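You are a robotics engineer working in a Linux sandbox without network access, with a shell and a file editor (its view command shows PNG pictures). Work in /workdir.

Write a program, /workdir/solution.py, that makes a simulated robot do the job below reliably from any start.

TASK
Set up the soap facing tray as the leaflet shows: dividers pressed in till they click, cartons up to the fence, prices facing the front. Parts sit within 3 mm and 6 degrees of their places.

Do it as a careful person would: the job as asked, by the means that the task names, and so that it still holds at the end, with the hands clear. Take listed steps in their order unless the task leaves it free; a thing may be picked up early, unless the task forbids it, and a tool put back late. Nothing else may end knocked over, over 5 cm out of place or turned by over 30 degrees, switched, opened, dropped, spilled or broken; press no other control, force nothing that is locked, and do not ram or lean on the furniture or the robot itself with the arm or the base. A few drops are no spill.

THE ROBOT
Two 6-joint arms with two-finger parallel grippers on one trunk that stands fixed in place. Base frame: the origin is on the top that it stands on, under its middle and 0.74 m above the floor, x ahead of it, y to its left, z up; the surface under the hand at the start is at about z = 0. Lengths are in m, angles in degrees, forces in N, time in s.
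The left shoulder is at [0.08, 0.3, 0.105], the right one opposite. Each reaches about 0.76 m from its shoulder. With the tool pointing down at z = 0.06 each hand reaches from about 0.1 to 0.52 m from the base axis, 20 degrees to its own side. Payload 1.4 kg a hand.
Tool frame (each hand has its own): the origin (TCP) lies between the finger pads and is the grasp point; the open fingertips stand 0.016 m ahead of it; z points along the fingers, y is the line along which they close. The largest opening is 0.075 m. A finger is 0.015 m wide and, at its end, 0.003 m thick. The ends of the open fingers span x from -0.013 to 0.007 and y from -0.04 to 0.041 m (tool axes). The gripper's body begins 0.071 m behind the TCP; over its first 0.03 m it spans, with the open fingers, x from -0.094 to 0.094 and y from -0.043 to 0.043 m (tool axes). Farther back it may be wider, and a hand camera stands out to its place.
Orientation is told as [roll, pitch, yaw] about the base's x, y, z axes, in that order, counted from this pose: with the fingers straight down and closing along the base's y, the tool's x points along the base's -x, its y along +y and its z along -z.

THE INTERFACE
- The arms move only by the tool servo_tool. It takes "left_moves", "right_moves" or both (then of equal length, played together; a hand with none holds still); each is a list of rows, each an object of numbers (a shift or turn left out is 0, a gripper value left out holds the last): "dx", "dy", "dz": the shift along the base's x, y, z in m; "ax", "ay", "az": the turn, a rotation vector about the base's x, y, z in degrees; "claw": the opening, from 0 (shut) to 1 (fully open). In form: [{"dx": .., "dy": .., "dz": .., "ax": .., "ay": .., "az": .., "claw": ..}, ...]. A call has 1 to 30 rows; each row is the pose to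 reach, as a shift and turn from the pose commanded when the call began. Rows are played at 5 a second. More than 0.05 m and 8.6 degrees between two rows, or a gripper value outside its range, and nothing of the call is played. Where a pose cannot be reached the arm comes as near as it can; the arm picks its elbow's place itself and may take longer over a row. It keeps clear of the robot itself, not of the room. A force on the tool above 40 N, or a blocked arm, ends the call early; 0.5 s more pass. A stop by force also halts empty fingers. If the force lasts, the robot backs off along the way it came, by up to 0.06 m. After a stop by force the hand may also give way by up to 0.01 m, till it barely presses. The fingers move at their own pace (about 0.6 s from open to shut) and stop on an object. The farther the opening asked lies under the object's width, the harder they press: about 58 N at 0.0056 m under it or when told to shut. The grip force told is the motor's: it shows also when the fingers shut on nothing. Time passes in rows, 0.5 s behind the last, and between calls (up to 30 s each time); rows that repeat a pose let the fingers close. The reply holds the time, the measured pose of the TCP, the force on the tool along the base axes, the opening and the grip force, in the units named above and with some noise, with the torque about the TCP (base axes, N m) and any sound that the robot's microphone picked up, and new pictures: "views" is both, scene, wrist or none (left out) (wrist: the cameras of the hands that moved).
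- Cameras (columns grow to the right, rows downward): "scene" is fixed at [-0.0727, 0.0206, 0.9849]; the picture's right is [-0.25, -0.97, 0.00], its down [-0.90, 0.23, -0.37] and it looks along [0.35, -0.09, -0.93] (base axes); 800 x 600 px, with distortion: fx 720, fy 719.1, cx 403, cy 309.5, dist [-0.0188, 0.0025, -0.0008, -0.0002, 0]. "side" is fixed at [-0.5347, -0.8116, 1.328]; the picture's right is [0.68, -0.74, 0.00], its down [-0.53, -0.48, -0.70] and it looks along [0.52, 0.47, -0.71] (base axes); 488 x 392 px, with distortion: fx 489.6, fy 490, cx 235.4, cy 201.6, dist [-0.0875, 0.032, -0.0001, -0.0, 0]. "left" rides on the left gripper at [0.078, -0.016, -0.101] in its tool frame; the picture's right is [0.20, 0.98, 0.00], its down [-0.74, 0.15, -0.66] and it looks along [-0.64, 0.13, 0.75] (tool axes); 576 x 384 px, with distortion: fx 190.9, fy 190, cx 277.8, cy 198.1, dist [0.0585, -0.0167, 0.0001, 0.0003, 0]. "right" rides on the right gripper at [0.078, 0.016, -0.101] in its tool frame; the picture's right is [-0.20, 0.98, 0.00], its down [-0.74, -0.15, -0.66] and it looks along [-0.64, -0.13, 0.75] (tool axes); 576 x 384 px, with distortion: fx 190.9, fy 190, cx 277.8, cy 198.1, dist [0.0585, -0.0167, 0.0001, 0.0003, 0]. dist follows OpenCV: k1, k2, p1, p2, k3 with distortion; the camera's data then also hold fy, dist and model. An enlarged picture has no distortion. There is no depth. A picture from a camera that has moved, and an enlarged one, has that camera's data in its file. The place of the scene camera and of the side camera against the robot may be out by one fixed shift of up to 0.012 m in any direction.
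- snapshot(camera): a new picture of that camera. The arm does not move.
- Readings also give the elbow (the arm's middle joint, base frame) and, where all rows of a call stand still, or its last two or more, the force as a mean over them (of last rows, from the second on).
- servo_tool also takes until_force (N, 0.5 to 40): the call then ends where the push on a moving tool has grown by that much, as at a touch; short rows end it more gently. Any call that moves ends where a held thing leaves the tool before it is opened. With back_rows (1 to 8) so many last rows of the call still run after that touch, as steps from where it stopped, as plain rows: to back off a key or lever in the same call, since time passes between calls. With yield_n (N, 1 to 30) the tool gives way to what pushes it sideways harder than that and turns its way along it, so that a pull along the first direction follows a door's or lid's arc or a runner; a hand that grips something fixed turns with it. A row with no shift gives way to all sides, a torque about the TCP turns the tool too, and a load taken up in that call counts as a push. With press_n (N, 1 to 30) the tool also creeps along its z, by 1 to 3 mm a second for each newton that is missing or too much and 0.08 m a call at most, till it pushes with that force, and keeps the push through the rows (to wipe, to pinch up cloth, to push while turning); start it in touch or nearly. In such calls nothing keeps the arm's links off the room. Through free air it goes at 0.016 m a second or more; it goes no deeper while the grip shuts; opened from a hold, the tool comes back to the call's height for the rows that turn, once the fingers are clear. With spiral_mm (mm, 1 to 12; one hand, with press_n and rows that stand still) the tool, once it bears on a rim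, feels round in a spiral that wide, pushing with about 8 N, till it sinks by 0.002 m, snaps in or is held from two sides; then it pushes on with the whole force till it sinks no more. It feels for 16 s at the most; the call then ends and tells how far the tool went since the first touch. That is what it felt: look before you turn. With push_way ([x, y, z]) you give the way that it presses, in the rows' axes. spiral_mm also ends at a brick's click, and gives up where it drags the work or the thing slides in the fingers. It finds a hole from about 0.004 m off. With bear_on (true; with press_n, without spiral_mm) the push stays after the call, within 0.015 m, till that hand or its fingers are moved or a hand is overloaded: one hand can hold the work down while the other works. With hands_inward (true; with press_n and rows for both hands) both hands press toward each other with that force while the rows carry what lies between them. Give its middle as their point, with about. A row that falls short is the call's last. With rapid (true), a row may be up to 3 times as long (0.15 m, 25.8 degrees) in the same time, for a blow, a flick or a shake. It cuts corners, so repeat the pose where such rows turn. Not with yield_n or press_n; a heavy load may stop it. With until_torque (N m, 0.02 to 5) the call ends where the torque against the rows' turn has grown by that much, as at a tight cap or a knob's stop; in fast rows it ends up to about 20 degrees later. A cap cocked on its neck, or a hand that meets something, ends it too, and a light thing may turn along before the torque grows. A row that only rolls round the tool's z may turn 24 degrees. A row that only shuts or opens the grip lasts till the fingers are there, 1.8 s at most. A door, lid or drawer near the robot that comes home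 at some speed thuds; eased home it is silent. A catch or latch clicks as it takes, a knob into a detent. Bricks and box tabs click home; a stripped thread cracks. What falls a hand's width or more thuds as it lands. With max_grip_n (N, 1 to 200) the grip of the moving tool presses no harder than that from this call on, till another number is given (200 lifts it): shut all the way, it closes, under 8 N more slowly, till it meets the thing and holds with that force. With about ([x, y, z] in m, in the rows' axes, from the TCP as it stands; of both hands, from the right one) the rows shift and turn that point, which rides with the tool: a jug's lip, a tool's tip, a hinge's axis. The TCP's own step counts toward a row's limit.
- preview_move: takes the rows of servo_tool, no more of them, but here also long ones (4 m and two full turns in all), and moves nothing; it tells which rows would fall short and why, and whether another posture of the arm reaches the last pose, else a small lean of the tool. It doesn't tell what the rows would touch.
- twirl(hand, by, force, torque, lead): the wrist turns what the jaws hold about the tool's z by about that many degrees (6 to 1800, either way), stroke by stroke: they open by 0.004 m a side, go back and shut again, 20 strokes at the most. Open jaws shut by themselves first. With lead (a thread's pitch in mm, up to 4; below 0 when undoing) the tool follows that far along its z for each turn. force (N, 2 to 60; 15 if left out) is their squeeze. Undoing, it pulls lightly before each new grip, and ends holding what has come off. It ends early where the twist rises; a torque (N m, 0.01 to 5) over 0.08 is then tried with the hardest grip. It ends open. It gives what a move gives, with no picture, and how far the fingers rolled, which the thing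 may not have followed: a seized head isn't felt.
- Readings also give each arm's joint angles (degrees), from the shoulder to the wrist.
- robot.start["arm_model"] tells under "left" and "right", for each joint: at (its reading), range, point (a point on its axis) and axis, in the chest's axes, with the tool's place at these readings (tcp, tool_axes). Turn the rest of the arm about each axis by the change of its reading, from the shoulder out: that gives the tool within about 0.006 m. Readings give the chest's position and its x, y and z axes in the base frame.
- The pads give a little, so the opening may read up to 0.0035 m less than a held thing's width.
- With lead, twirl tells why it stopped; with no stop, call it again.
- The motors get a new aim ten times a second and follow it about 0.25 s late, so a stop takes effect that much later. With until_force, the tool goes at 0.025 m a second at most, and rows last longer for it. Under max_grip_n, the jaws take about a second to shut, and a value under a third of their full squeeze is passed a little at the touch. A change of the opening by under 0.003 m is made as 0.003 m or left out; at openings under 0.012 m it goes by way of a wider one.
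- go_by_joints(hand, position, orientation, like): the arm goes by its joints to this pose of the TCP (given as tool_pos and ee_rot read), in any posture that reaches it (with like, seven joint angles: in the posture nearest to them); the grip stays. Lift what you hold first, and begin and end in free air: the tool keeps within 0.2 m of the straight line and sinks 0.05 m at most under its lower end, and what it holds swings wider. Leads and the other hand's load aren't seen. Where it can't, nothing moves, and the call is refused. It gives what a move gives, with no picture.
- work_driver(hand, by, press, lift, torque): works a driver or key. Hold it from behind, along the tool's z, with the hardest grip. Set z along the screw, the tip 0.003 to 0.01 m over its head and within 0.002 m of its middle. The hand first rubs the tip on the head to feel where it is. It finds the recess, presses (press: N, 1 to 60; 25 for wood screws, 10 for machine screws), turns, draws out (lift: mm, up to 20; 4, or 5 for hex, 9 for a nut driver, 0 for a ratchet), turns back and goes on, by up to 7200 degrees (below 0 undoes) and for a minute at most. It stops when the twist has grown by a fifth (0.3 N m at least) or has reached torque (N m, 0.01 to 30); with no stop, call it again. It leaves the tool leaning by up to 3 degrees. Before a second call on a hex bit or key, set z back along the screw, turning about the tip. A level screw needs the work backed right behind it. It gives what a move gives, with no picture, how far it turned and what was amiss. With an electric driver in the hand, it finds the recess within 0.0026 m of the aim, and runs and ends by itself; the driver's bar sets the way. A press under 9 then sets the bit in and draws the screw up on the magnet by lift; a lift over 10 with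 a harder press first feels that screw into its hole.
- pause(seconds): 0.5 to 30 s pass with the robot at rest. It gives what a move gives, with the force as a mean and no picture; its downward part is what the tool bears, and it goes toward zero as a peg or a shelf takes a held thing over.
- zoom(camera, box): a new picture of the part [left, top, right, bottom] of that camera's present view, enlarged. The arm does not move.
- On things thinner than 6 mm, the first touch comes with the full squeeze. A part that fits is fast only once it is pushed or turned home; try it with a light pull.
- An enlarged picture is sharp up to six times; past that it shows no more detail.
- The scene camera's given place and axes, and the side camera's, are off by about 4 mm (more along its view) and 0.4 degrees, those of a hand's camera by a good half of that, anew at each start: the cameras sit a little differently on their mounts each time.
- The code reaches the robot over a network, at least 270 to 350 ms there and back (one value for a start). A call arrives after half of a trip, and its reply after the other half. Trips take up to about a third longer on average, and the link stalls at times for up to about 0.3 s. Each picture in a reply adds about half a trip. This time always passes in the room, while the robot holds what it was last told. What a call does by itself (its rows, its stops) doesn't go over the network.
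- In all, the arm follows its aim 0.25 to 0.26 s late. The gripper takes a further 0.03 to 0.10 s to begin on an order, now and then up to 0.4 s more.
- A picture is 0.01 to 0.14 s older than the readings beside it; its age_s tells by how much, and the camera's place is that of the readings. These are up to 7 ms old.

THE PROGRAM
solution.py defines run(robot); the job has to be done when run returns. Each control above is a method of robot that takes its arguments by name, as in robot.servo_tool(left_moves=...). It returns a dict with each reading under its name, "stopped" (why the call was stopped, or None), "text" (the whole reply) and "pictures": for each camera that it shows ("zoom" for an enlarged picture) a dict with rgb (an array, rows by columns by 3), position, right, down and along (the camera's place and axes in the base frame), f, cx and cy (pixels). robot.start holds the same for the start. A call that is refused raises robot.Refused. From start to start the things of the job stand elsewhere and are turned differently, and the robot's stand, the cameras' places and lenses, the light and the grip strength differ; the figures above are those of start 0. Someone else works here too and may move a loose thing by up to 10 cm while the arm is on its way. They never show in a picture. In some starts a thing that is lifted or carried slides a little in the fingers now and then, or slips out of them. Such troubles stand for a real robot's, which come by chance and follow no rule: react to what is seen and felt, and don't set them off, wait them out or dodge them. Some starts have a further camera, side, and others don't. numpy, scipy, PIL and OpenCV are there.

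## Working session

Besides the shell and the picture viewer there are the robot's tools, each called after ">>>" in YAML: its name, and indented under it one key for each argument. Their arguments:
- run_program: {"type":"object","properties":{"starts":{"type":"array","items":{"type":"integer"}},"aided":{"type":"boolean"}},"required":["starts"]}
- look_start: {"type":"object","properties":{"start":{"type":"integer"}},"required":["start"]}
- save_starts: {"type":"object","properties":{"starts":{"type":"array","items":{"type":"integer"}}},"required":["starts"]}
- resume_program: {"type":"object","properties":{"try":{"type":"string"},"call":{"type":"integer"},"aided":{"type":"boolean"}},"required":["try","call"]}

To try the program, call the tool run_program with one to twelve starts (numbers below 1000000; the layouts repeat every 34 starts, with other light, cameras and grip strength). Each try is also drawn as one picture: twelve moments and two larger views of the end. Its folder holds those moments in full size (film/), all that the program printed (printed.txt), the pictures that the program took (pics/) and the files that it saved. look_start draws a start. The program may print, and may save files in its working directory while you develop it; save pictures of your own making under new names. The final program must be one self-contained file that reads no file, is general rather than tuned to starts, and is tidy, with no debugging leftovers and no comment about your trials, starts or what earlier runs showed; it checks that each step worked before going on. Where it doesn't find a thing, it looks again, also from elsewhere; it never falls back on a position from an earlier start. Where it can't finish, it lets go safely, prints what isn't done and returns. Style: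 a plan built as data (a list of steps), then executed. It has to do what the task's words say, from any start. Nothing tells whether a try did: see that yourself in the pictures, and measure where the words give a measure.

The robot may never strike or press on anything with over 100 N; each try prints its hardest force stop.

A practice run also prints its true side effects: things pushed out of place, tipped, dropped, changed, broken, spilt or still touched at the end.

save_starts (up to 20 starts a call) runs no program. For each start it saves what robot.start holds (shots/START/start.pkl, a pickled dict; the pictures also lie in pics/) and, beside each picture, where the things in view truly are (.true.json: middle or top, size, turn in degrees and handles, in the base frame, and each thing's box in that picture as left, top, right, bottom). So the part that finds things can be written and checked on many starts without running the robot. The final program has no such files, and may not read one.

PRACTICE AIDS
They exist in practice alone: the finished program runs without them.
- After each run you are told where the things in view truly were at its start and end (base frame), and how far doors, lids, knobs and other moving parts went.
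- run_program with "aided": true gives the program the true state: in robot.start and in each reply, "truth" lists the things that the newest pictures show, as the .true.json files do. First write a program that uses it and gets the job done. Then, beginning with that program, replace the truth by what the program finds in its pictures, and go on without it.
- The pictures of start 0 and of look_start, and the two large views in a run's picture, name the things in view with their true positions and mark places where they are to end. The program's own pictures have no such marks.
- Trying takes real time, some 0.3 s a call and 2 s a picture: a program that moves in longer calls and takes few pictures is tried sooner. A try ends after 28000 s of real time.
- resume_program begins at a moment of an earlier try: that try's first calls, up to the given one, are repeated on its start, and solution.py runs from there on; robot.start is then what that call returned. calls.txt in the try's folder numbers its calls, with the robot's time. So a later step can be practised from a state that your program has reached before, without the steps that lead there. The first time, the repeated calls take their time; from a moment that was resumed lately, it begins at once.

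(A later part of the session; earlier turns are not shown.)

```bash
cd /workdir/dev && export OMP_NUM_THREADS=1 && rm -rf /tmp/srcA && cp -r ../src /tmp/srcA && (for sd in 11 12 13; do SRC=/tmp/srcA SEED=$sd python t_plan2.py $(seq 0 33); done > /tmp/sweep.txt 2>&1 &) ; cd .. && cat src/l_skill.py
```

```text
# ---------------------------------------------------------------- handling parts

# For each kind: the grip (N); the heights over its seat (m) at which it meets its guides and at which it is surely
# between them; how closely it is aimed (m); and along which of its own axes its seat does not hold it.
Handling = namedtuple("Handling", "grip entry inside aim loose")
HANDLING = {"divider": Handling(200, 0.0141, 0.0092, 0.0005, (0, 0, 0)), "fence": Handling(200, 0.017, 0.0125, 0.0006, (0, 0, 0)),
            "ticket": Handling(40, 0.0153, 0.0108, 0.0005, (1, 0, 0)), "sled": Handling(200, 0.004, 0.0025, 0.0003, (0, 1, 0)),
            "carton": Handling(22, 0.0, 0.003, 0.0007, (1, 1, 0))}
# Where to aim on one try after another, in steps of twice the aim's tolerance.
SEARCH = [(0, 0), (0, 0), (1, 1), (-1, -1), (1, -1), (-1, 1), (2, 0), (-2, 0), (0, 2), (0, -2)]
# A carton comes down in the middle of the room that its lane has: how far behind its place, and how high over it (m).
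LANE_DESCENT = [(0.01, 0.062), (0.007, 0.034), (0.006, 0.008)]
PINCH = np.array([[x, y, z] for x, z in ((0, 14), (-12, -10), (12, -10)) for y in (-15, 15)]) * MM


def box_corners(shape):
    return np.array(list(product(*zip(shape.lo, shape.hi))))


def resting_doubt(part, by):
    """The covariance of a part's shifts and turns where it rests. A plate in a slot can also lean."""
    if part.astray:
        return np.diag(np.square(ASTRAY_DOUBT * by / (4 * MM)))
    cover = np.diag(np.square([by, by, 0.3 * MM, 0.2 * DEG, 0.2 * DEG, by / 0.045]))
    if part.kind in ("divider", "fence"):
        length = part.pose[:3, np.argmax(part.shape.hi)]
        cover[3:, 3:] += np.outer(length, length) * (1.5 * DEG) ** 2
    return cover


def levelled(pose, seat, loose=(1, 1, 0)):
    """The pose as level as a seat, and off it only along the seat's loose axes."""
    d = gap(UPRIGHT, inv(seat) @ pose)
    return seat @ moved(UPRIGHT, np.r_[d[:3] * loose, 0, 0, d[5] * loose[0] * loose[1]])


def strays(part, seat):
    """How far a part is off its seat in the ways that the seat leaves to it. A degree counts as half a millimetre."""
    d = gap(UPRIGHT, inv(seat) @ levelled(part.pose, seat, HANDLING[part.kind].loose))
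    return max(norm(d[:3]), abs(d[5]) / DEG * 0.5 * MM)


def off_guides(kind, pose, seat):
    """How far a part seems to be off its seat, on the level, in the ways that the seat holds it."""
    return norm((inv(seat) @ pose)[:2, 3] * np.subtract(1, HANDLING[kind].loose[:2]))


class Hands(Rig):
    """Takes parts, hands them over and puts them in. Grasps stay in `tried` unless they have worked."""

    def __init__(self, robot):
        super().__init__(robot)
        self.tried = []

    def close_on(self, leg):
        arm, part = leg.arm, leg.part
        arm.leg, arm.failures = leg, 0
        arm.set_fingers(0.0, max_grip_n=HANDLING[part.kind].grip)
        trace('closed', arm.opening, leg.width)  #DBG
        if not leg.width - 0.0035 < arm.opening < leg.width + 0.003:
            self.world.suspects.add(part)
            raise Trouble(f"the {arm.side} fingers did not close on the {part.name}")
        off = gap(np.eye(4), inv(part.pose @ leg.tool) @ arm.pose)
        arm.unsure = part.astray or self.other(arm).unsure and self.other(arm).load is part
        arm.load, part.astray = part, False
        arm.grip = arm.first_grip = inv(leg.tool @ moved(np.eye(4), off * (1, 0, 1, 0, 1, 0)))

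    def let_go(self, arm, pose):
        """Opens the fingers and draws them off the part, which comes to rest at this pose."""
        arm.load.pose, arm.load = pose, None
        arm.set_fingers(opened(arm.leg.width, Planner.RELEASE), max_grip_n=200)
        arm.line(moved(arm.pose, Z * (arm.leg.depth + 0.014)), free=False)

    def leave(self, arm, pose):
        """Lets go of a part that is to be taken again, and looks where it has come to rest."""
        part = arm.load
        arm.relax()
        self.let_go(arm, moved(pose, gap(pose, arm.pose @ arm.grip) * (1, 1, 0, 0, 0, 1)))
        self.must_see(arm, part, resting_doubt(part, 1.2 * MM))

    def make_out(self, arm, part):
        """Looks at a part from high above. One that has gone astray is first made out anew."""
        thought = part.pose
        if part.astray and not self.look(arm, part, resting_doubt(part, 1.3 * part.doubt), zoom=3):
            self.world.forget(part)
            self.search_below(arm)
            raise Trouble(f"the {part.name} does not lie as it seemed to")
        if part.astray:
            lies_flat = Relief([t for t in self.world.things if t is not part]).settle(part, arm.pose[:3, 3])
            part.astray, part.doubt = not lies_flat or part.lead < 0.15, 2 * MM
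        self.confirm(arm, part, thought)

    def confirm(self, arm, part, thought):
        """Looks at a part that is to be taken. One that lies otherwise than was thought needs a new plan."""
        self.must_see(arm, part, resting_doubt(part, 1.25 * part.doubt))
        trace('made out', part.astray, round(part.lead, 2), np.round(gap(thought, part.pose) * 1000, 1)) if part.lead > 0.02 else 0  #DBG
        if norm(gap(thought, part.pose)[3:]) > 12 * DEG:
            raise Trouble(f"the {part.name} lies another way than it seemed to")

    def take(self, leg):
        """Grasps a part where it rests, and lifts it unless it is only to be shifted."""
        arm, part = leg.arm, leg.part
        hover = max(leg.rise_in, leg.depth + 0.01)
        self.tried.append((arm, part.kind, part.pose @ leg.tool))
        self.park(self.other(arm))
        self.come_over(arm, moved(part.pose @ leg.tool, Z * hover), opened(leg.width, leg.gap))
        self.make_out(arm, part)
        self.come_down(arm, moved(part.pose @ leg.tool, Z * hover))
        self.confirm(arm, part, part.pose)
        tool = part.pose @ leg.tool
        arm.line(moved(tool, Z * (leg.depth + 0.004)))
        arm.trim(moved(tool, Z * (leg.depth + 0.004)), PINCH, np.tile((1, 1, 0.3), (len(PINCH), 1)), 0.0012)
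        arm.line(tool, free=False)
        arm.trim(tool, PINCH, np.ones_like(PINCH), 0.0015, most=3, free=False)
        trace('at grasp', np.round(gap(arm.pose, tool) * 1000, 1))  #DBG
        if norm(gap(arm.pose, tool)[:3]) > 0.0045:
            raise Trouble(f"something keeps the {arm.side} fingers from the {part.name}")
        if leg.depth < 0.005:
            arm.drop(0.003)
        self.close_on(leg)
        if not leg.in_place:
            arm.line(moved(arm.pose, Z * leg.rise_in), free=False)
        self.tried.pop()

    def hand_over(self, giving, taking):
        """Passes the part from one hand to the other in the air."""
        giver, taker, part = giving.arm, taking.arm, giving.part
        self.travel(giver, giver.joints(giving.to @ inv(giver.grip))[0])
        self.must_see(giver)
        self.tried.append((taker, part.kind, taking.to @ taking.tool))
        self.travel(taker, taker.joints(part.pose @ taking.tool @ shift(0, 0, -0.05))[0], opened(taking.width, 0.007))
        for back in (taking.depth + 0.008, 0):
            self.look_across(taker, giver)
            taker.line(part.pose @ taking.tool @ shift(0, 0, -back))
            taker.trim(part.pose @ taking.tool @ shift(0, 0, -back), PINCH, np.ones_like(PINCH), 0.001)
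        self.close_on(taking)
        giver.load = None
        giver.set_fingers(opened(giving.width, 0.006), max_grip_n=200)
        giver.line(giver.pose @ shift(0, 0, -0.05))
        self.must_see(taker)
        self.tried.pop()

    def look_across(self, taker, giver):
        """Lets one hand's camera find the part that the other holds."""
        self.bodies()
        part, cover = giver.load, giver.offset.expect(giver.q)
        giver.load = None
        try:
            self.must_see(taker, part, cover + np.diag(self.GRIP_DOUBT ** 2))
            giver.offset.learn(part.pose @ inv(giver.grip), cover / 2)
            giver.grip = inv(giver.pose) @ part.pose
        finally:
            giver.load = part

    def square(self, arm, tool, enough):
        """Trims the hand towards a pose, with most care for the tilt of its load.

        Tells whether that took much of a move."""
        middle, began = apply(tool, arm.grip[:3, 3]), arm.q
        keys = apply(inv(tool), middle + 0.06 * np.array([X, -X, Y, -Y]))
        arm.trim(tool, keys, np.tile((0.6, 0.6, 1), (4, 1)), enough, 4)
        return norm(arm.q - began) > 0.6 * DEG

    def aim(self, arm, pose, enough):
        """Trims the hand until a drop will bring the lower corners of its load to their places at this pose."""
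        corners = box_corners(arm.load.shape)
        corners = corners[corners @ pose[2, :3] < 0]
        keys = np.vstack([corners, corners.mean(0), corners.mean(0) + 0.04 * pose[2, :3]])
        weights = np.array([(1, 1, 0)] * 4 + [(0, 0, 3), (0.25, 0.25, 0)])
        arm.trim(pose @ inv(arm.grip), apply(arm.grip, keys), weights, enough, 8, drop=True)

    def height(self, arm, seat):
        """How high the load is over a seat."""
        return (arm.pose @ arm.grip)[2, 3] - seat[2, 3]

    def enter(self, arm, seat, holder):
        """Gets the load between its guides. Where it lands on their rim, it is lifted and aimed anew."""
        rule = HANDLING[arm.load.kind]
        for _ in SEARCH:
            aside = np.multiply(SEARCH[arm.failures % len(SEARCH)], 2 * rule.aim)
            mark = moved(seat @ shift(*aside, 0), Z * max(rule.entry - 0.001, 0))
            for enough in (0.0012, 0.002):
                self.must_see(arm, holder)
                if arm.load.kind == "fence" and holder is self.tray:
                    self.sight_along(arm)
                if not self.square(arm, arm.over(mark @ inv(arm.grip), 0.007), enough):
                    break
            self.aim(arm, mark, rule.aim)
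            arm.drop(self.height(arm, seat) - min(rule.inside, rule.entry) + 0.0035)
            trace('dropped', arm.failures, np.round(gap(seat, arm.pose @ arm.grip) * 1000, 1), arm.force)  #DBG
            if self.height(arm, seat) > rule.entry + 0.007:
                break
            if self.height(arm, seat) > rule.inside:
                arm.push(7 if rule.entry > 0.01 else 3)
                if rule.entry > 0.01 and self.height(arm, seat) < rule.inside - 0.002:
                    return
                arm.relax()
                trace('pushed', np.round(gap(seat, arm.pose @ arm.grip) * 1000, 1), arm.force)  #DBG
            if self.height(arm, seat) < rule.inside:
                return
            arm.failures += 1
            arm.drop(self.height(arm, mark) - 0.007)
        raise Trouble(f"the {arm.load.name} does not go between its guides")

    def stand_in_lane(self, arm, seat):
        """Sets a carton on its place.

        It would tip rather than slide, so one that is off is lifted and set down anew."""
        for _ in range(2):
            if self.height(arm, seat) < 0.004:
                arm.drop(self.height(arm, seat) - 0.007)
            self.enter(arm, seat, self.tray)
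            if strays(Thing(arm.load.name, arm.pose @ arm.grip), seat) < 1.4 * MM:
                return

    def lower(self, arm, seat):
        """Takes the load down between deep guides until it rests."""
        arm.line(arm.over(seat @ inv(arm.grip), 0.003), free=False)
        if any(HANDLING[arm.load.kind].loose):
            self.aim(arm, seat, 0.0008)
        arm.drop(self.height(arm, seat) + 0.0035)
        trace('down', np.round(gap(seat, arm.pose @ arm.grip) * 1000, 1), arm.force)  #DBG
        highest = 0.0035 if arm.load.kind == "fence" else 0.006
        if arm.load.kind == "fence" and self.height(arm, seat) > 0.0025:
            arm.push(8)
            arm.relax()
            trace('fence pushed', np.round(gap(seat, arm.pose @ arm.grip) * 1000, 1), arm.force)  #DBG
        if self.height(arm, seat) > highest or off_guides(arm.load.kind, arm.pose @ arm.grip, seat) > 0.004:
            arm.failures, arm.unsure = arm.failures + 1, True
            raise Trouble(f"the {arm.load.name} sticks in its guides")

    def slide(self, arm, seat):
        """Shifts the load to its place, in the ways that its seat leaves to it."""
        part, pose = arm.load, arm.pose @ arm.grip
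        goal = moved(pose, np.r_[gap(levelled(pose, seat, HANDLING[part.kind].loose), seat)[:3], gap(pose, seat)[3:] * (part.kind == "carton")])
        corners = box_corners(part.shape)
        corners = corners[corners @ seat[2, :3] < 0]
        if strays(Thing(part.name, pose), seat) > 0.9 * MM:
            arm.trim(goal @ inv(arm.grip), apply(arm.grip, corners), np.tile((1, 1, 0.45), (4, 1)), 0.0008, 5, free=False)
        trace('slid', np.round(gap(UPRIGHT, inv(seat) @ pose) * 1000, 1), np.round(gap(UPRIGHT, inv(seat) @ arm.pose @ arm.grip) * 1000, 1))  #DBG

    def press(self, arm):
        """Pushes the load down harder and harder until it clicks, each time with less of the torque that was felt."""
        rest, lever, torque = arm.aim, arm.pose[:3, :3] @ arm.grip[:3, 3], np.zeros(3)
        for force in (16, 19, 21, 23, 25, 27, 29):
            if not self.clicked:
                arm.push(force, torque - cross(lever, Z * force), rest)
                felt = (arm.torque - cross(lever, arm.force)) * (1, 1, 0)
                trace('press', force, np.round(torque, 2), arm.force, np.round(felt, 2), np.round(arm.pose[:3, 3] * 1000, 1))  #DBG
                torque = np.clip(torque + 0.7 * felt, -0.8, 0.8)

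    def click_in(self, arm, seat):
        """Presses a divider in and lets go of it. Its click may be heard late."""
        try:
            self.press(arm)
            arm.relax()
            self.let_go(arm, seat)
        finally:
            self.world.fast += [inv(self.tray.pose) @ seat] * self.clicked
        if not self.clicked:
            raise Trouble("the divider has not clicked")

    def bring_over(self, leg):
        """Carries the load to just above its guides; gives its seat."""
        arm, holder, local = leg.arm, leg.holder, inv(leg.holder.pose) @ leg.to
        way = LANE_DESCENT if leg.part.kind == "carton" else [(0, HANDLING[leg.part.kind].entry + 0.007)]

        def tool(behind, height):
            return holder.pose @ shift(0, behind, height) @ local @ inv(arm.grip)

        high = way[0][0], leg.rise_out + 0.004
        self.park(self.other(arm))
        self.come_over(arm, tool(*high))
        self.must_see(arm, holder, None if holder is self.tray else resting_doubt(holder, 1.5 * MM))
        self.come_down(arm, tool(*high))
        if len(way) > 1:
            self.square(arm, tool(*high), 0.0015)
        for spot in [spot for spot in way[:-1] if spot[1] < high[1]] + way[-1:]:
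            arm.line(tool(*spot), 0.006)
            miss = gap(tool(*spot) @ arm.grip, arm.pose @ arm.grip)
            trace('descent', spot, np.round(miss * 1000, 1), arm.force)  #DBG
            if miss[2] > 0.006 or norm(miss[:2]) > 0.008:
                raise Trouble(f"something is in the way of the {leg.part.name}")
        return holder.pose @ local

    def put_in(self, leg):
        """Brings the load down into its seat and lets go. A divider is pressed in if that is its last place."""
        arm, part, rule = leg.arm, leg.part, HANDLING[leg.part.kind]
        self.tried.append((arm, part.kind, leg.to @ leg.tool))
        seat = leg.to if leg.in_place else self.bring_over(leg)
        self.clicked = False
        if part.kind == "carton":
            self.stand_in_lane(arm, seat)
        elif not leg.in_place:
            self.enter(arm, seat, leg.holder)
            if rule.entry > 0.01:
                self.lower(arm, seat)
        if not leg.is_last:
            self.leave(arm, seat)
        elif part.kind == "divider":
            self.click_in(arm, seat)
        else:
            arm.relax()
            if any(rule.loose):
                self.slide(arm, seat)
            self.let_go(arm, levelled(arm.pose @ arm.grip, seat, rule.loose))
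        trace('RESULT', part.name, self.clicked, np.round(gap(UPRIGHT, inv(seat) @ part.pose) * 1000, 1)) if leg.is_last else 0  #DBG
        self.tried.pop()

    def put_down(self, leg):
        """Sets the load down on a free spot of the table."""
        arm, hover = leg.arm, moved(leg.to, Z * leg.rise_out)
        self.tried.append((arm, leg.part.kind, leg.to @ leg.tool))
        self.come_over(arm, hover @ inv(arm.grip))
        self.look(arm)
        self.come_down(arm, hover @ inv(arm.grip))
        self.look(arm)
        arm.line(arm.over(leg.to @ inv(arm.grip), 0.005))
        arm.drop(self.height(arm, leg.to) + 0.004)
        self.leave(arm, leg.to)
        self.tried.pop()

    def go(self, legs):
        """Moves a part along a route."""
        if not legs[0].arm.load:
            self.take(legs[0])
        if len(legs) > 1:
            self.hand_over(*legs)
        (self.put_in if legs[-1].holder else self.put_down)(legs[-1])

    def withdraw(self):
        """From wherever they are, and with what they still hold, takes both hands out of the way."""
        for arm in sorted(self.arms, key=lambda arm: arm.load is not None):
            if not arm.in_step:
                arm.relax()
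            if arm.has_lost:
                print(f"The {arm.load.name} has slipped out of the {arm.side} hand.")
                self.world.forget(arm.load)
                arm.load = None
            if arm.shut and not arm.load:
                arm.set_fingers(opened(max(arm.opening, arm.leg.width), 0.005), max_grip_n=200)
            if not arm.parked:
                self.back_off(arm)
                self.park(arm)
```

```bash
cd /workdir && cat dev/judge2.py; cat dev/t_first.py; cat /tmp/sweep.txt; cat start0/pics/000_scene.true.json 2>/dev/null | head -c 1500; ls start0/pics
```

```text
"""compact: start trayx trayy yaw | s x y a | f .. | pt/gt/yt | pc/gc/yc | d   (mm)"""
import sys,numpy as np
L={'p':-70,'g':0,'y':70}
for line in sys.stdin:
    P=[p.split() for p in line.split('|')]; s,cx,cy,yaw=P[0]; c=np.array([cx,cy],float); yaw=float(yaw); r=np.radians(yaw); R=np.array([[np.cos(r),np.sin(r)],[-np.sin(r),np.cos(r)]]); out=[]
    for k,*v in P[1:]:
        for x,y,a in np.array(v,float).reshape(-1,3):
            G={'s':[(x_,-21) for x_ in L.values()],'f':[(0,-49.4)],'d':[(x_,3.4) for x_ in(-105,-35,35,105)]}.get(k) or ([(L[k[0]],-49.4)] if k[1]=='t' else [(L[k[0]],y_) for y_ in(-27.8,3.2)])
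            e=min((R@((x,y)-c)-g for g in G),key=np.linalg.norm); per=360 if k=='s' or k[-1]=='t' else 180; da=(a-yaw+per/2)%per-per/2
            out.append((round(float(np.linalg.norm(e)),1),k,np.round(e,1).tolist(),float(da)))
    print(s,len(out),sorted(out,reverse=True)[:2],'worst turn',max(abs(o[3]) for o in out))
"""where parts end after each placement (own estimate, tray frame, against nominal)"""
import sys,re,glob,numpy as np,collections
np.set_printoptions(precision=2,suppress=True,linewidth=200)
S=collections.defaultdict(list); F=collections.defaultdict(list)
for d in [d for a in sys.argv[1:] for d in sorted(glob.glob(f'/workdir/runs/{a}*'))]:
    step=None; last={}; inplace=False; got=False
    for l in open(d+'/trace.txt'):
        m=re.search(r"===== \('(.*?)', \((.*?)\)\)",l)
        if m: step=m[1],np.array(m[2].split(','),float); got=False
        if ' route ' in l: inplace='in place' in l
        if 'RESULT' in l: got=True
        m=re.search(r'seated (.*?) ([\d.]+) [\d.]+ \[.*true \[(.*?)\] tilt \d+ est-true \[(.*?)\]',l)
        if m:
            t=np.array(m[3].split(),float); e=np.array(m[4].split(),float); est=(t+e)[:2]; kind=m[1].split()[-1]
            nom=np.array([70*round(t[0]/70),{'sled':-21,'fence':-49.4,'ticket':-49.4}.get(kind,3.2 if t[1]>-10 else -27.8)])
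            if abs(t[1])<60: last[kind,*nom]=(est-nom,t[:2]-nom)
            if got and m[1]==step[0] and np.linalg.norm(est-step[1][:2])<8: S[kind,nom[1],inplace].append(est-nom); got=False
    for k,v in last.items(): F[k[0],k[2]].append(v)
for k,v in sorted(S.items()): v=np.array(v); print(k,len(v),'mean',v.mean(0),'sd',v.std(0),'share>1.4',(np.linalg.norm(v,axis=1)>1.4).mean().round(2))
for k,v in sorted(F.items()): v=np.array(v); print('final',k,len(v),'est mean',v[:,0].mean(0),'sd',v[:,0].std(0),'max',np.linalg.norm(v[:,0],axis=1).max().round(1),'| true mean',v[:,1].mean(0),'sd',v[:,1].std(0),'| est-true sd',(v[:,0]-v[:,1]).std(0))
0 12s  d:L>tray>R d:L d:L d:L s:L s:L s:L f:R t:RL t:LR t:LR c:R c:R c:R c:R c:R c:R
1 10s  d:L>tray>R d:L d:L d:L s:L s:L s:L f:R t:RL t:LR t:LR c:L c:R c:R c:R c:R c:R
2 13s  d:L d:L d:L d:L s:L s:L s:L f:L t:RL4.1 t:RL t:LR3.4 c:L c:R c:R c:R3.5>L c:R>L c:R>L
000_left.json
000_left.png
000_right.json
000_right.png
000_scene.json
000_scene.png
000_side.json
000_side.png
```

```bash
cd /workdir && cat src/k_rig.py
```

```text
# ---------------------------------------------------------------- seeing and getting about

class Rig:
    """The two arms and the cameras, with what they know of the table."""

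    GRIP_DOUBT = np.array([1.1 * MM, 0.4 * MM, 0.9 * MM, 0.4 * DEG, 0.9 * DEG, 0.4 * DEG])
    SLIP_DOUBT = np.array([4 * MM, 0.3 * MM, 4 * MM, 0.3 * DEG, 6 * DEG, 0.3 * DEG])

    def __init__(self, robot):
        self.robot, self.world, self.clutter, self.clicked = robot, World(), Clutter(), False
        self.visits = Counter()
        self.arms = [Arm(self.call, robot.start, side) for side in ("left", "right")]
        self.scene = Camera(self.call, "scene", robot.start["pictures"]["scene"], lambda view: self.eye.pose)
        self.eye = Thing("eye", self.scene.whole.given, FIXTURES[0].shape)

    def call(self, name, **arguments):
        try:
            reply = getattr(self.robot, name)(**arguments)
        except self.robot.Refused as refusal:
            raise Trouble(f"{name} was refused: {refusal}") from refusal
        logcall(name, arguments, reply)  #DBG
        self.clicked |= any(sound in reply["text"].partition("heard:")[2] for sound in ("snap", "click"))
        for arm in self.arms:
            arm.read(reply)
        return reply

    @property
    def tray(self):
        return self.world.named("tray")[0]

    def other(self, arm):
        return self.arms[arm is self.arms[0]]

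    def bodies(self):
        """The robot's own parts as things. Loads are brought to where their hands are."""
        for arm in self.arms:
            if arm.load:
                arm.load.pose = arm.pose @ arm.grip
        return [thing for arm in self.arms for thing in arm.body()]

    # -- moving

    def mover(self, arm, opening=None):
        self.bodies()
        things = [t for t in self.world.things if t is not arm.load] + self.other(arm).body()
        return Mover(arm, things, max(arm.opening, opening or 0), arm.load, arm.grip)

    def swing(self, arm, q, opening=None):
        if np.abs(q - arm.q).max() > 1.5 * DEG or opening is not None:
            arm.follow(np.linspace(arm.q, q, 12), opening=opening)

    def rise(self, arm):
        """Takes the hand up to where it can travel; out of a tight place, by stages."""
        for _ in range(4):
            mover = self.mover(arm)
            q = mover.raised(arm.q, spare=3.5 * MM)
            if q is not None:
                break
            self.swing(arm, mover.way_out(arm.q))
        else:
            raise Trouble(f"the {arm.side} hand finds no way up")
        self.swing(arm, q)
        if not arm.in_step:
            arm.jump(q)

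    def back_off(self, arm):
        """Takes a hand straight out of a tight place: upwards or, if it is empty, along its fingers."""
        mover, options = self.mover(arm), []
        for way in [Z] + [-arm.pose[:3, 2]] * (arm.load is None):
            poses = np.array([moved(arm.pose, way * d) for d in np.arange(0, 0.091, 0.01)])
            q, margin = arm.joints(poses)
            room = mover.room(q[:1 + np.cumprod(margin[1:] > -DEG).sum()])
            last = min([*np.flatnonzero(room > 0.008), len(room) - 1])
            options.append((room[:last + 1].min() + min(room[last], 0.008) + 0.001 * way[2], last, poses[last]))
        _, last, pose = max(options, key=lambda option: option[0])
        if last:
            arm.line(pose, free=False)

    def travel(self, arm, q, opening=None):
        """Goes up and across to a high posture."""
        self.rise(arm)
        for posture in self.mover(arm, opening).way(arm.q, q):
            self.swing(arm, posture, opening)

    def come_over(self, arm, T, opening=None):
        """Travels to high above a pose."""
        q, margin = arm.joints(T)
        q = self.mover(arm, opening).raised(q, spare=3.5 * MM) if margin > 0 else None
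        if q is None:
            raise Trouble(f"the {arm.side} hand cannot come over its goal")
        self.travel(arm, q, opening)

    def come_down(self, arm, T):
        q, margin = arm.joints(T)
        if margin < -DEG or not self.mover(arm).is_clear(arm.q, q, spare=4 * MM):
            raise Trouble(f"the {arm.side} hand has no free way down")
        self.swing(arm, q)

    def rest_posture(self, arm):
        """Out of the scene camera's way; but a load stays over the table."""
        foot, swing = arm.chain.points[0] * (1, 1, 0), (30 if arm.load else 105) * DEG * arm.sign
        return arm.chain.solve(shift(*foot) @ turn(Z, swing) @ frame(rot(-30 * DEG * Y) @ TOOL_DOWN, (0.25, 0, 0.25)))

    def park(self, arm):
        if not arm.parked:
            self.travel(arm, self.rest_posture(arm))
            arm.parked = True

    # -- the hand cameras

    def look(self, arm, target=None, doubt=None, zoom=2.2, enough=0.4):
        """Learns from a hand picture where the hand and its load are; and the target, if its place has a doubt.

        Tells whether the picture shows enough of the edges of the load and the target."""
        save_case(self, arm, target, doubt, zoom)  #DBG
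        cover, grip = arm.offset.expect(arm.q), arm.grip
        self.bodies()
        held, targets = [arm.load] * bool(arm.load), [target] * bool(target)
        spots = corners_of(held + targets)
        near = np.linalg.norm(spots - arm.pose[:3, 3], axis=1)
        spots = spots[near < near.min() + 0.11]
        view = arm.camera.close_up(np.vstack([spots + d for d in (-0.008, 0.008)]), zoom, anew=True)
        arm.grip = arm.first_grip
        hand = self.bodies()[2 * self.arms.index(arm)]
        things = self.world.things + [hand] + self.other(arm).body()
        marks = [t for t in self.world.things if t not in (*held, target, self.other(arm).load) and t.name != "leaflet"
                 and view.inside(view.project(t.corners)[0]).mean() > (0.1 if t.name == "tray" else 0.3)]
        marks = sorted(marks, key=lambda t: (t.name != "tray", norm(t.place - hand.place)))[:4]
        freedoms = [flat_freedom([t], t.doubt, t.doubt / norm(t.shape.hi[:2]), 0.3 * MM) for t in marks if t.name != "tray"]
        freedoms += [Freedom(targets, shift(*target.place), doubt)] if doubt is not None else []
        freedoms += [Freedom(held, hand.pose, self.SLIP_DOUBT if arm.unsure else self.GRIP_DOUBT)] if held else []
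        freedoms += [Freedom([view, hand] + held, shift(*hand.place), cover)]
        fit = Fit([view], things, marks + targets + held, freedoms, tries=10, hops=25 * (np.trace(cover[:3, :3]) > 0.01 ** 2))
        shares = [self.check_rest(t, view, [other for other in things if other is not t], fit.share(t)) for t in targets]
        shares += [self.check_grip(t, view, things, hand, grip, fit.share(t)) for t in held]
        loglook(self, arm, view, things, fit, min(shares) > enough)  #DBG
        if min(shares) <= enough:
            fit.undo()
            arm.grip = grip
            return False
        for t in marks:
            t.pose = fit.before.get(t, t.pose)
        if doubt is not None:
            target.doubt = min(target.doubt, 0.8 * MM)
        arm.offset.learn(hand.pose, fit.doubt(freedoms[-1]))
        if held:
            arm.grip = inv(hand.pose) @ arm.load.pose
        return True

    def check_rest(self, part, view, around, share):
        """Lets a part that lies on the table lean on something if that fits clearly better.

        Gives the share of its edges that show."""
        if part.astray:
            return best_fit(view, around, part, ASTRAY_DOUBT)
        if share < 0.8 and part.kind in HOLDS and part.corners[:, 2].min() < 3 * MM:
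            leans = [Thing(part.name, moved(part.pose, np.r_[3 * MM * Z, rot(Z * way * DEG) @ X * 15 * DEG])) for way in range(0, 360, 60)]
            shares = []
            for lean in leans:
                for _ in range(2):
                    fit = Fit([view], around + [lean], [lean], [Freedom([lean], shift(*lean.place), ASTRAY_DOUBT)], 6)
                shares.append(fit.share(lean))
            best = leans[np.argmax(shares)].pose
            trace('   leans?', round(share, 2), np.round(shares, 2), np.round(gap(part.pose, best) * (1e3, 1e3, 1e3, 57, 57, 57), 1))  #DBG
            if max(shares) > max(share + 0.15, 0.7) and norm(gap(part.pose, best)[3:5]) > 6 * DEG:
                part.pose, part.astray = best, True
                return max(shares)
        return share

    def check_grip(self, load, view, things, hand, grip, share):
        """Lets a load lie otherwise between the pads if that fits clearly better.

        Gives the share of its edges that show."""
        fitted, pinch = load.pose, hand.pose @ shift(*PADS.mean(0))
        swung = [pinch @ turn(Y, angle * DEG) @ inv(pinch) @ fitted for angle in (-15, 15, -30, 30) if share <= 0.5]
        options = []
        for k, pose in enumerate([hand.pose @ grip] + swung):
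            load.pose = pose
            for _ in range(1 + bool(k)):
                fit = Fit([view], things, [load], [Freedom([load], hand.pose, self.SLIP_DOUBT)], tries=12)
            held = clearances(apply(hand.pose, PADS), [load], 0.01).min() < 2.5 * MM
            options.append((fit.share(load) * held - 0.04 * bool(k), k, load.pose))
        best, _, pose = max(options)
        trace('   slip?', round(share, 2), np.round([o[0] for o in options], 2), np.round(gap(UPRIGHT, inv(fitted) @ pose) * (1e3, 1e3, 1e3, 57, 57, 57), 1))  #DBG
        slid = best > max(share + 0.15, 0.55)
        trace('SLID') if slid else 0  #DBG
        load.pose = pose if slid else fitted
        return best if slid else share

    def must_see(self, arm, target=None, doubt=None):
        """Looks, and once more with a wider view and wider doubts if it has to.

        A hand that keeps failing may have lost its bearings."""
        seen = self.look(arm, target, doubt) or self.look(arm, target, None if doubt is None else 10 * doubt, zoom=1.4)
        arm.blanks = 0 if seen else arm.blanks + 1
        if arm.blanks >= 2:
            arm.offset.cover = np.diag(Offset.SPREAD ** 2)
        if not seen:
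            self.world.suspects.add(target)
            names = " and the ".join(t.name for t in (arm.load, target) if t)
            raise Trouble(f"the {arm.side} camera does not show the {names} as expected")

    def fit_mount(self, arm, views):
        """Finds how the camera sits on the hand, from the outline of the open fingers."""
        fingers = Thing("fingers", shift(0, 0, 1), Shape([s for side in SIDES for s in finger_solids(side, arm.opening, 0)]))
        for view in views:
            view.pose = fingers.pose @ arm.given_mount
        fit = Fit(views, [fingers], [fingers], [Freedom(views, views[0].pose, [2 * MM] * 3 + [0.25 * DEG] * 3)], tries=10)
        trace('mount', arm.side, round(fit.share(fingers), 2), np.round(gap(arm.given_mount, inv(fingers.pose) @ views[0].pose) * 1000, 1))  #DBG
        if fit.share(fingers) > 0.3:
            arm.mount = inv(fingers.pose) @ views[0].pose

    # -- the scene camera

    def level(self):
        """Finds the scene camera's height and tilt from the sizes that known things have in its pictures."""
        views = [view for _, _, view in self.scene.kept]
        things = [t for t in self.world.things if t.name != "leaflet"]
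        freedoms = [flat_freedom([t], 0.004, 0.01) for t in things]
        tilt = Freedom(views + [self.eye], shift(*self.tray.place), (0, 0, 0.012, 0.5 * DEG, 0.5 * DEG, 0))
        for _ in range(2):
            Fit(views, self.world.things + self.bodies(), things, freedoms + [tilt], pitch=8, reach=5)
            trace('level', np.round(tilt.change * 1000, 1))  #DBG
            freedoms = [flat_freedom([t], 0.004, 0.01) for t in things]
            tilt = Freedom(views + [self.eye], shift(*self.tray.place), (0, 0, 0.006, 0.3 * DEG, 0.3 * DEG, 0))

    def survey(self):
        """With the arms out of the way: checks the things' places, and searches for those that have none."""
        view, bodies = self.scene.shot(), self.bodies()
        self.world.review(self.scene, view, bodies, [arm.load for arm in self.arms])
        if not self.world.is_complete():
            survey = self.world.search(self.scene, view, bodies)
            self.world.note_backdrop(survey)
            self.clutter = Clutter(survey)

    def sight_along(self, arm):
        """Finds where along its length the fence is held. The hand's camera looks along it and cannot tell that."""
        fence, around = arm.load, [t for t in self.world.things if t is not arm.load] + self.bodies()
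        view = self.scene.close_up(corners_of([fence, self.tray]), anew=True)
        across = Freedom([fence], fence.pose, (0, MM, 0.5 * MM, 0, 0.3 * DEG, 0.5 * DEG))
        fit = Fit([view], around + [fence], [fence, self.tray], [across, Freedom([view], shift(*self.tray.place), (MM, MM, 0, 0, 0, 0.2 * DEG))], 10)
        thought = fence.pose
        if align_ends(view, around, fence):
            arm.grip, arm.first_grip = (grip @ inv(thought) @ fence.pose for grip in (arm.grip, arm.first_grip))
        trace('along', round(fit.share(fence), 2), round(fit.share(self.tray), 2), np.round((inv(thought) @ fence.pose)[:3, 3] * 1000, 1))  #DBG
        fit.undo()

    def lookout(self, arm, place, lean, roll):
        """The posture with the hand high over a place, or as near to it as it can come."""
        out = (place - arm.chain.points[0]) * (1, 1, 0)
        place = place - unit(out) * max(0, norm(out) - 0.4)
        turned = turn(Z, heading(out)) @ turn(Y, -lean * DEG) @ turn(Z, roll * DEG) @ frame(TOOL_DOWN)
        return arm.joints(shift(*place) @ turned)[0]

    def search_below(self, arm):
        known = list(self.world.things)
        self.world.search(arm.camera, arm.camera.shot().from_above(), self.bodies())
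        for thing in set(self.world.things) - set(known):
            thing.doubt = 5 * MM

    def look_for(self, name, count=1):
        """Goes from lookout to lookout until so many things of this name have been found; to each twice at the most.

        It begins near the thing's last place. The scene camera looks first: it now sees what the parked arm hid."""
        last = next((t.place for t in self.world.forgotten[::-1] if t.name == name), np.array([0.15, 0, 0]))
        while len(self.world.named(name)) < count:
            posts = [(arm, self.lookout(arm, np.array([x, y * arm.sign, 0.2]), 18, roll * arm.sign)) for (x, y, roll), arm in product(LOOKOUTS, self.arms)]
            sights = [apply(arm.offset.pose(q) @ arm.mount, 0.3 * Z) for arm, q in posts]
            k = int(np.argmin([self.visits[name, k] + 0.5 * norm(sight - last) for k, sight in enumerate(sights)]))
            if self.visits[name, k] >= 2:
                raise Trouble(f"the {name} is nowhere in sight")
            self.visits[name, k] += 1
            arm, q = posts[k]
            self.park(self.other(arm))
            self.travel(arm, q, None if arm.load else Arm.FULL)
            self.world.search(self.scene, self.scene.shot(), self.bodies())
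            if len(self.world.named(name)) < count:
                self.search_below(arm)

    def begin(self):
        """Clears the view, finds the things, and lets each hand camera find its bearings on the tray."""
        for arm in self.arms:
            arm.jump(arm.chain.solve(moved(arm.pose, (-0.04, 0, 0.09, 0, -25 * DEG, 0))))
            self.fit_mount(arm, [arm.camera.close_up(apply(arm.pose, FINGERTIPS), anew=True)])
            self.swing(arm, self.rest_posture(arm))
            arm.parked = True
        self.survey()
        self.look_for("tray")
        self.level()
        for arm in self.arms:
            self.park(self.other(arm))
            for ahead, aside, height, lean, roll in BEARINGS:
                self.travel(arm, self.lookout(arm, self.tray.place + (ahead, aside * arm.sign, height), lean, roll), Arm.FULL)
                self.look(arm, self.tray, zoom=1.3, enough=0.7)


# Where a hand goes to search the table (x, y, roll), and to see the tray (its offsets from the tray, lean, roll).
LOOKOUTS = [(0.35, 0.4, 0), (0.33, 0.15, 0), (0.33, 0.3, 90), (0.33, 0.3, -90), (0.22, 0.1, -100), (0.24, 0.42, 100)]
BEARINGS = [(-0.06, 0.03, 0.2, 25, 0), (-0.05, 0.07, 0.16, 20, 40), (-0.03, 0, 0.15, 25, -35)]
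PADS = np.array([[x, 0, z] for x, z in ((-5, 15), (5, 15), (0, 8), (-10, 0), (5, 0))]) * MM
FINGERTIPS = np.array([[x, y, z] for x, z in ((6, 18), (-50, -32), (8, -32)) for y in (-52, 52)]) * MM
```

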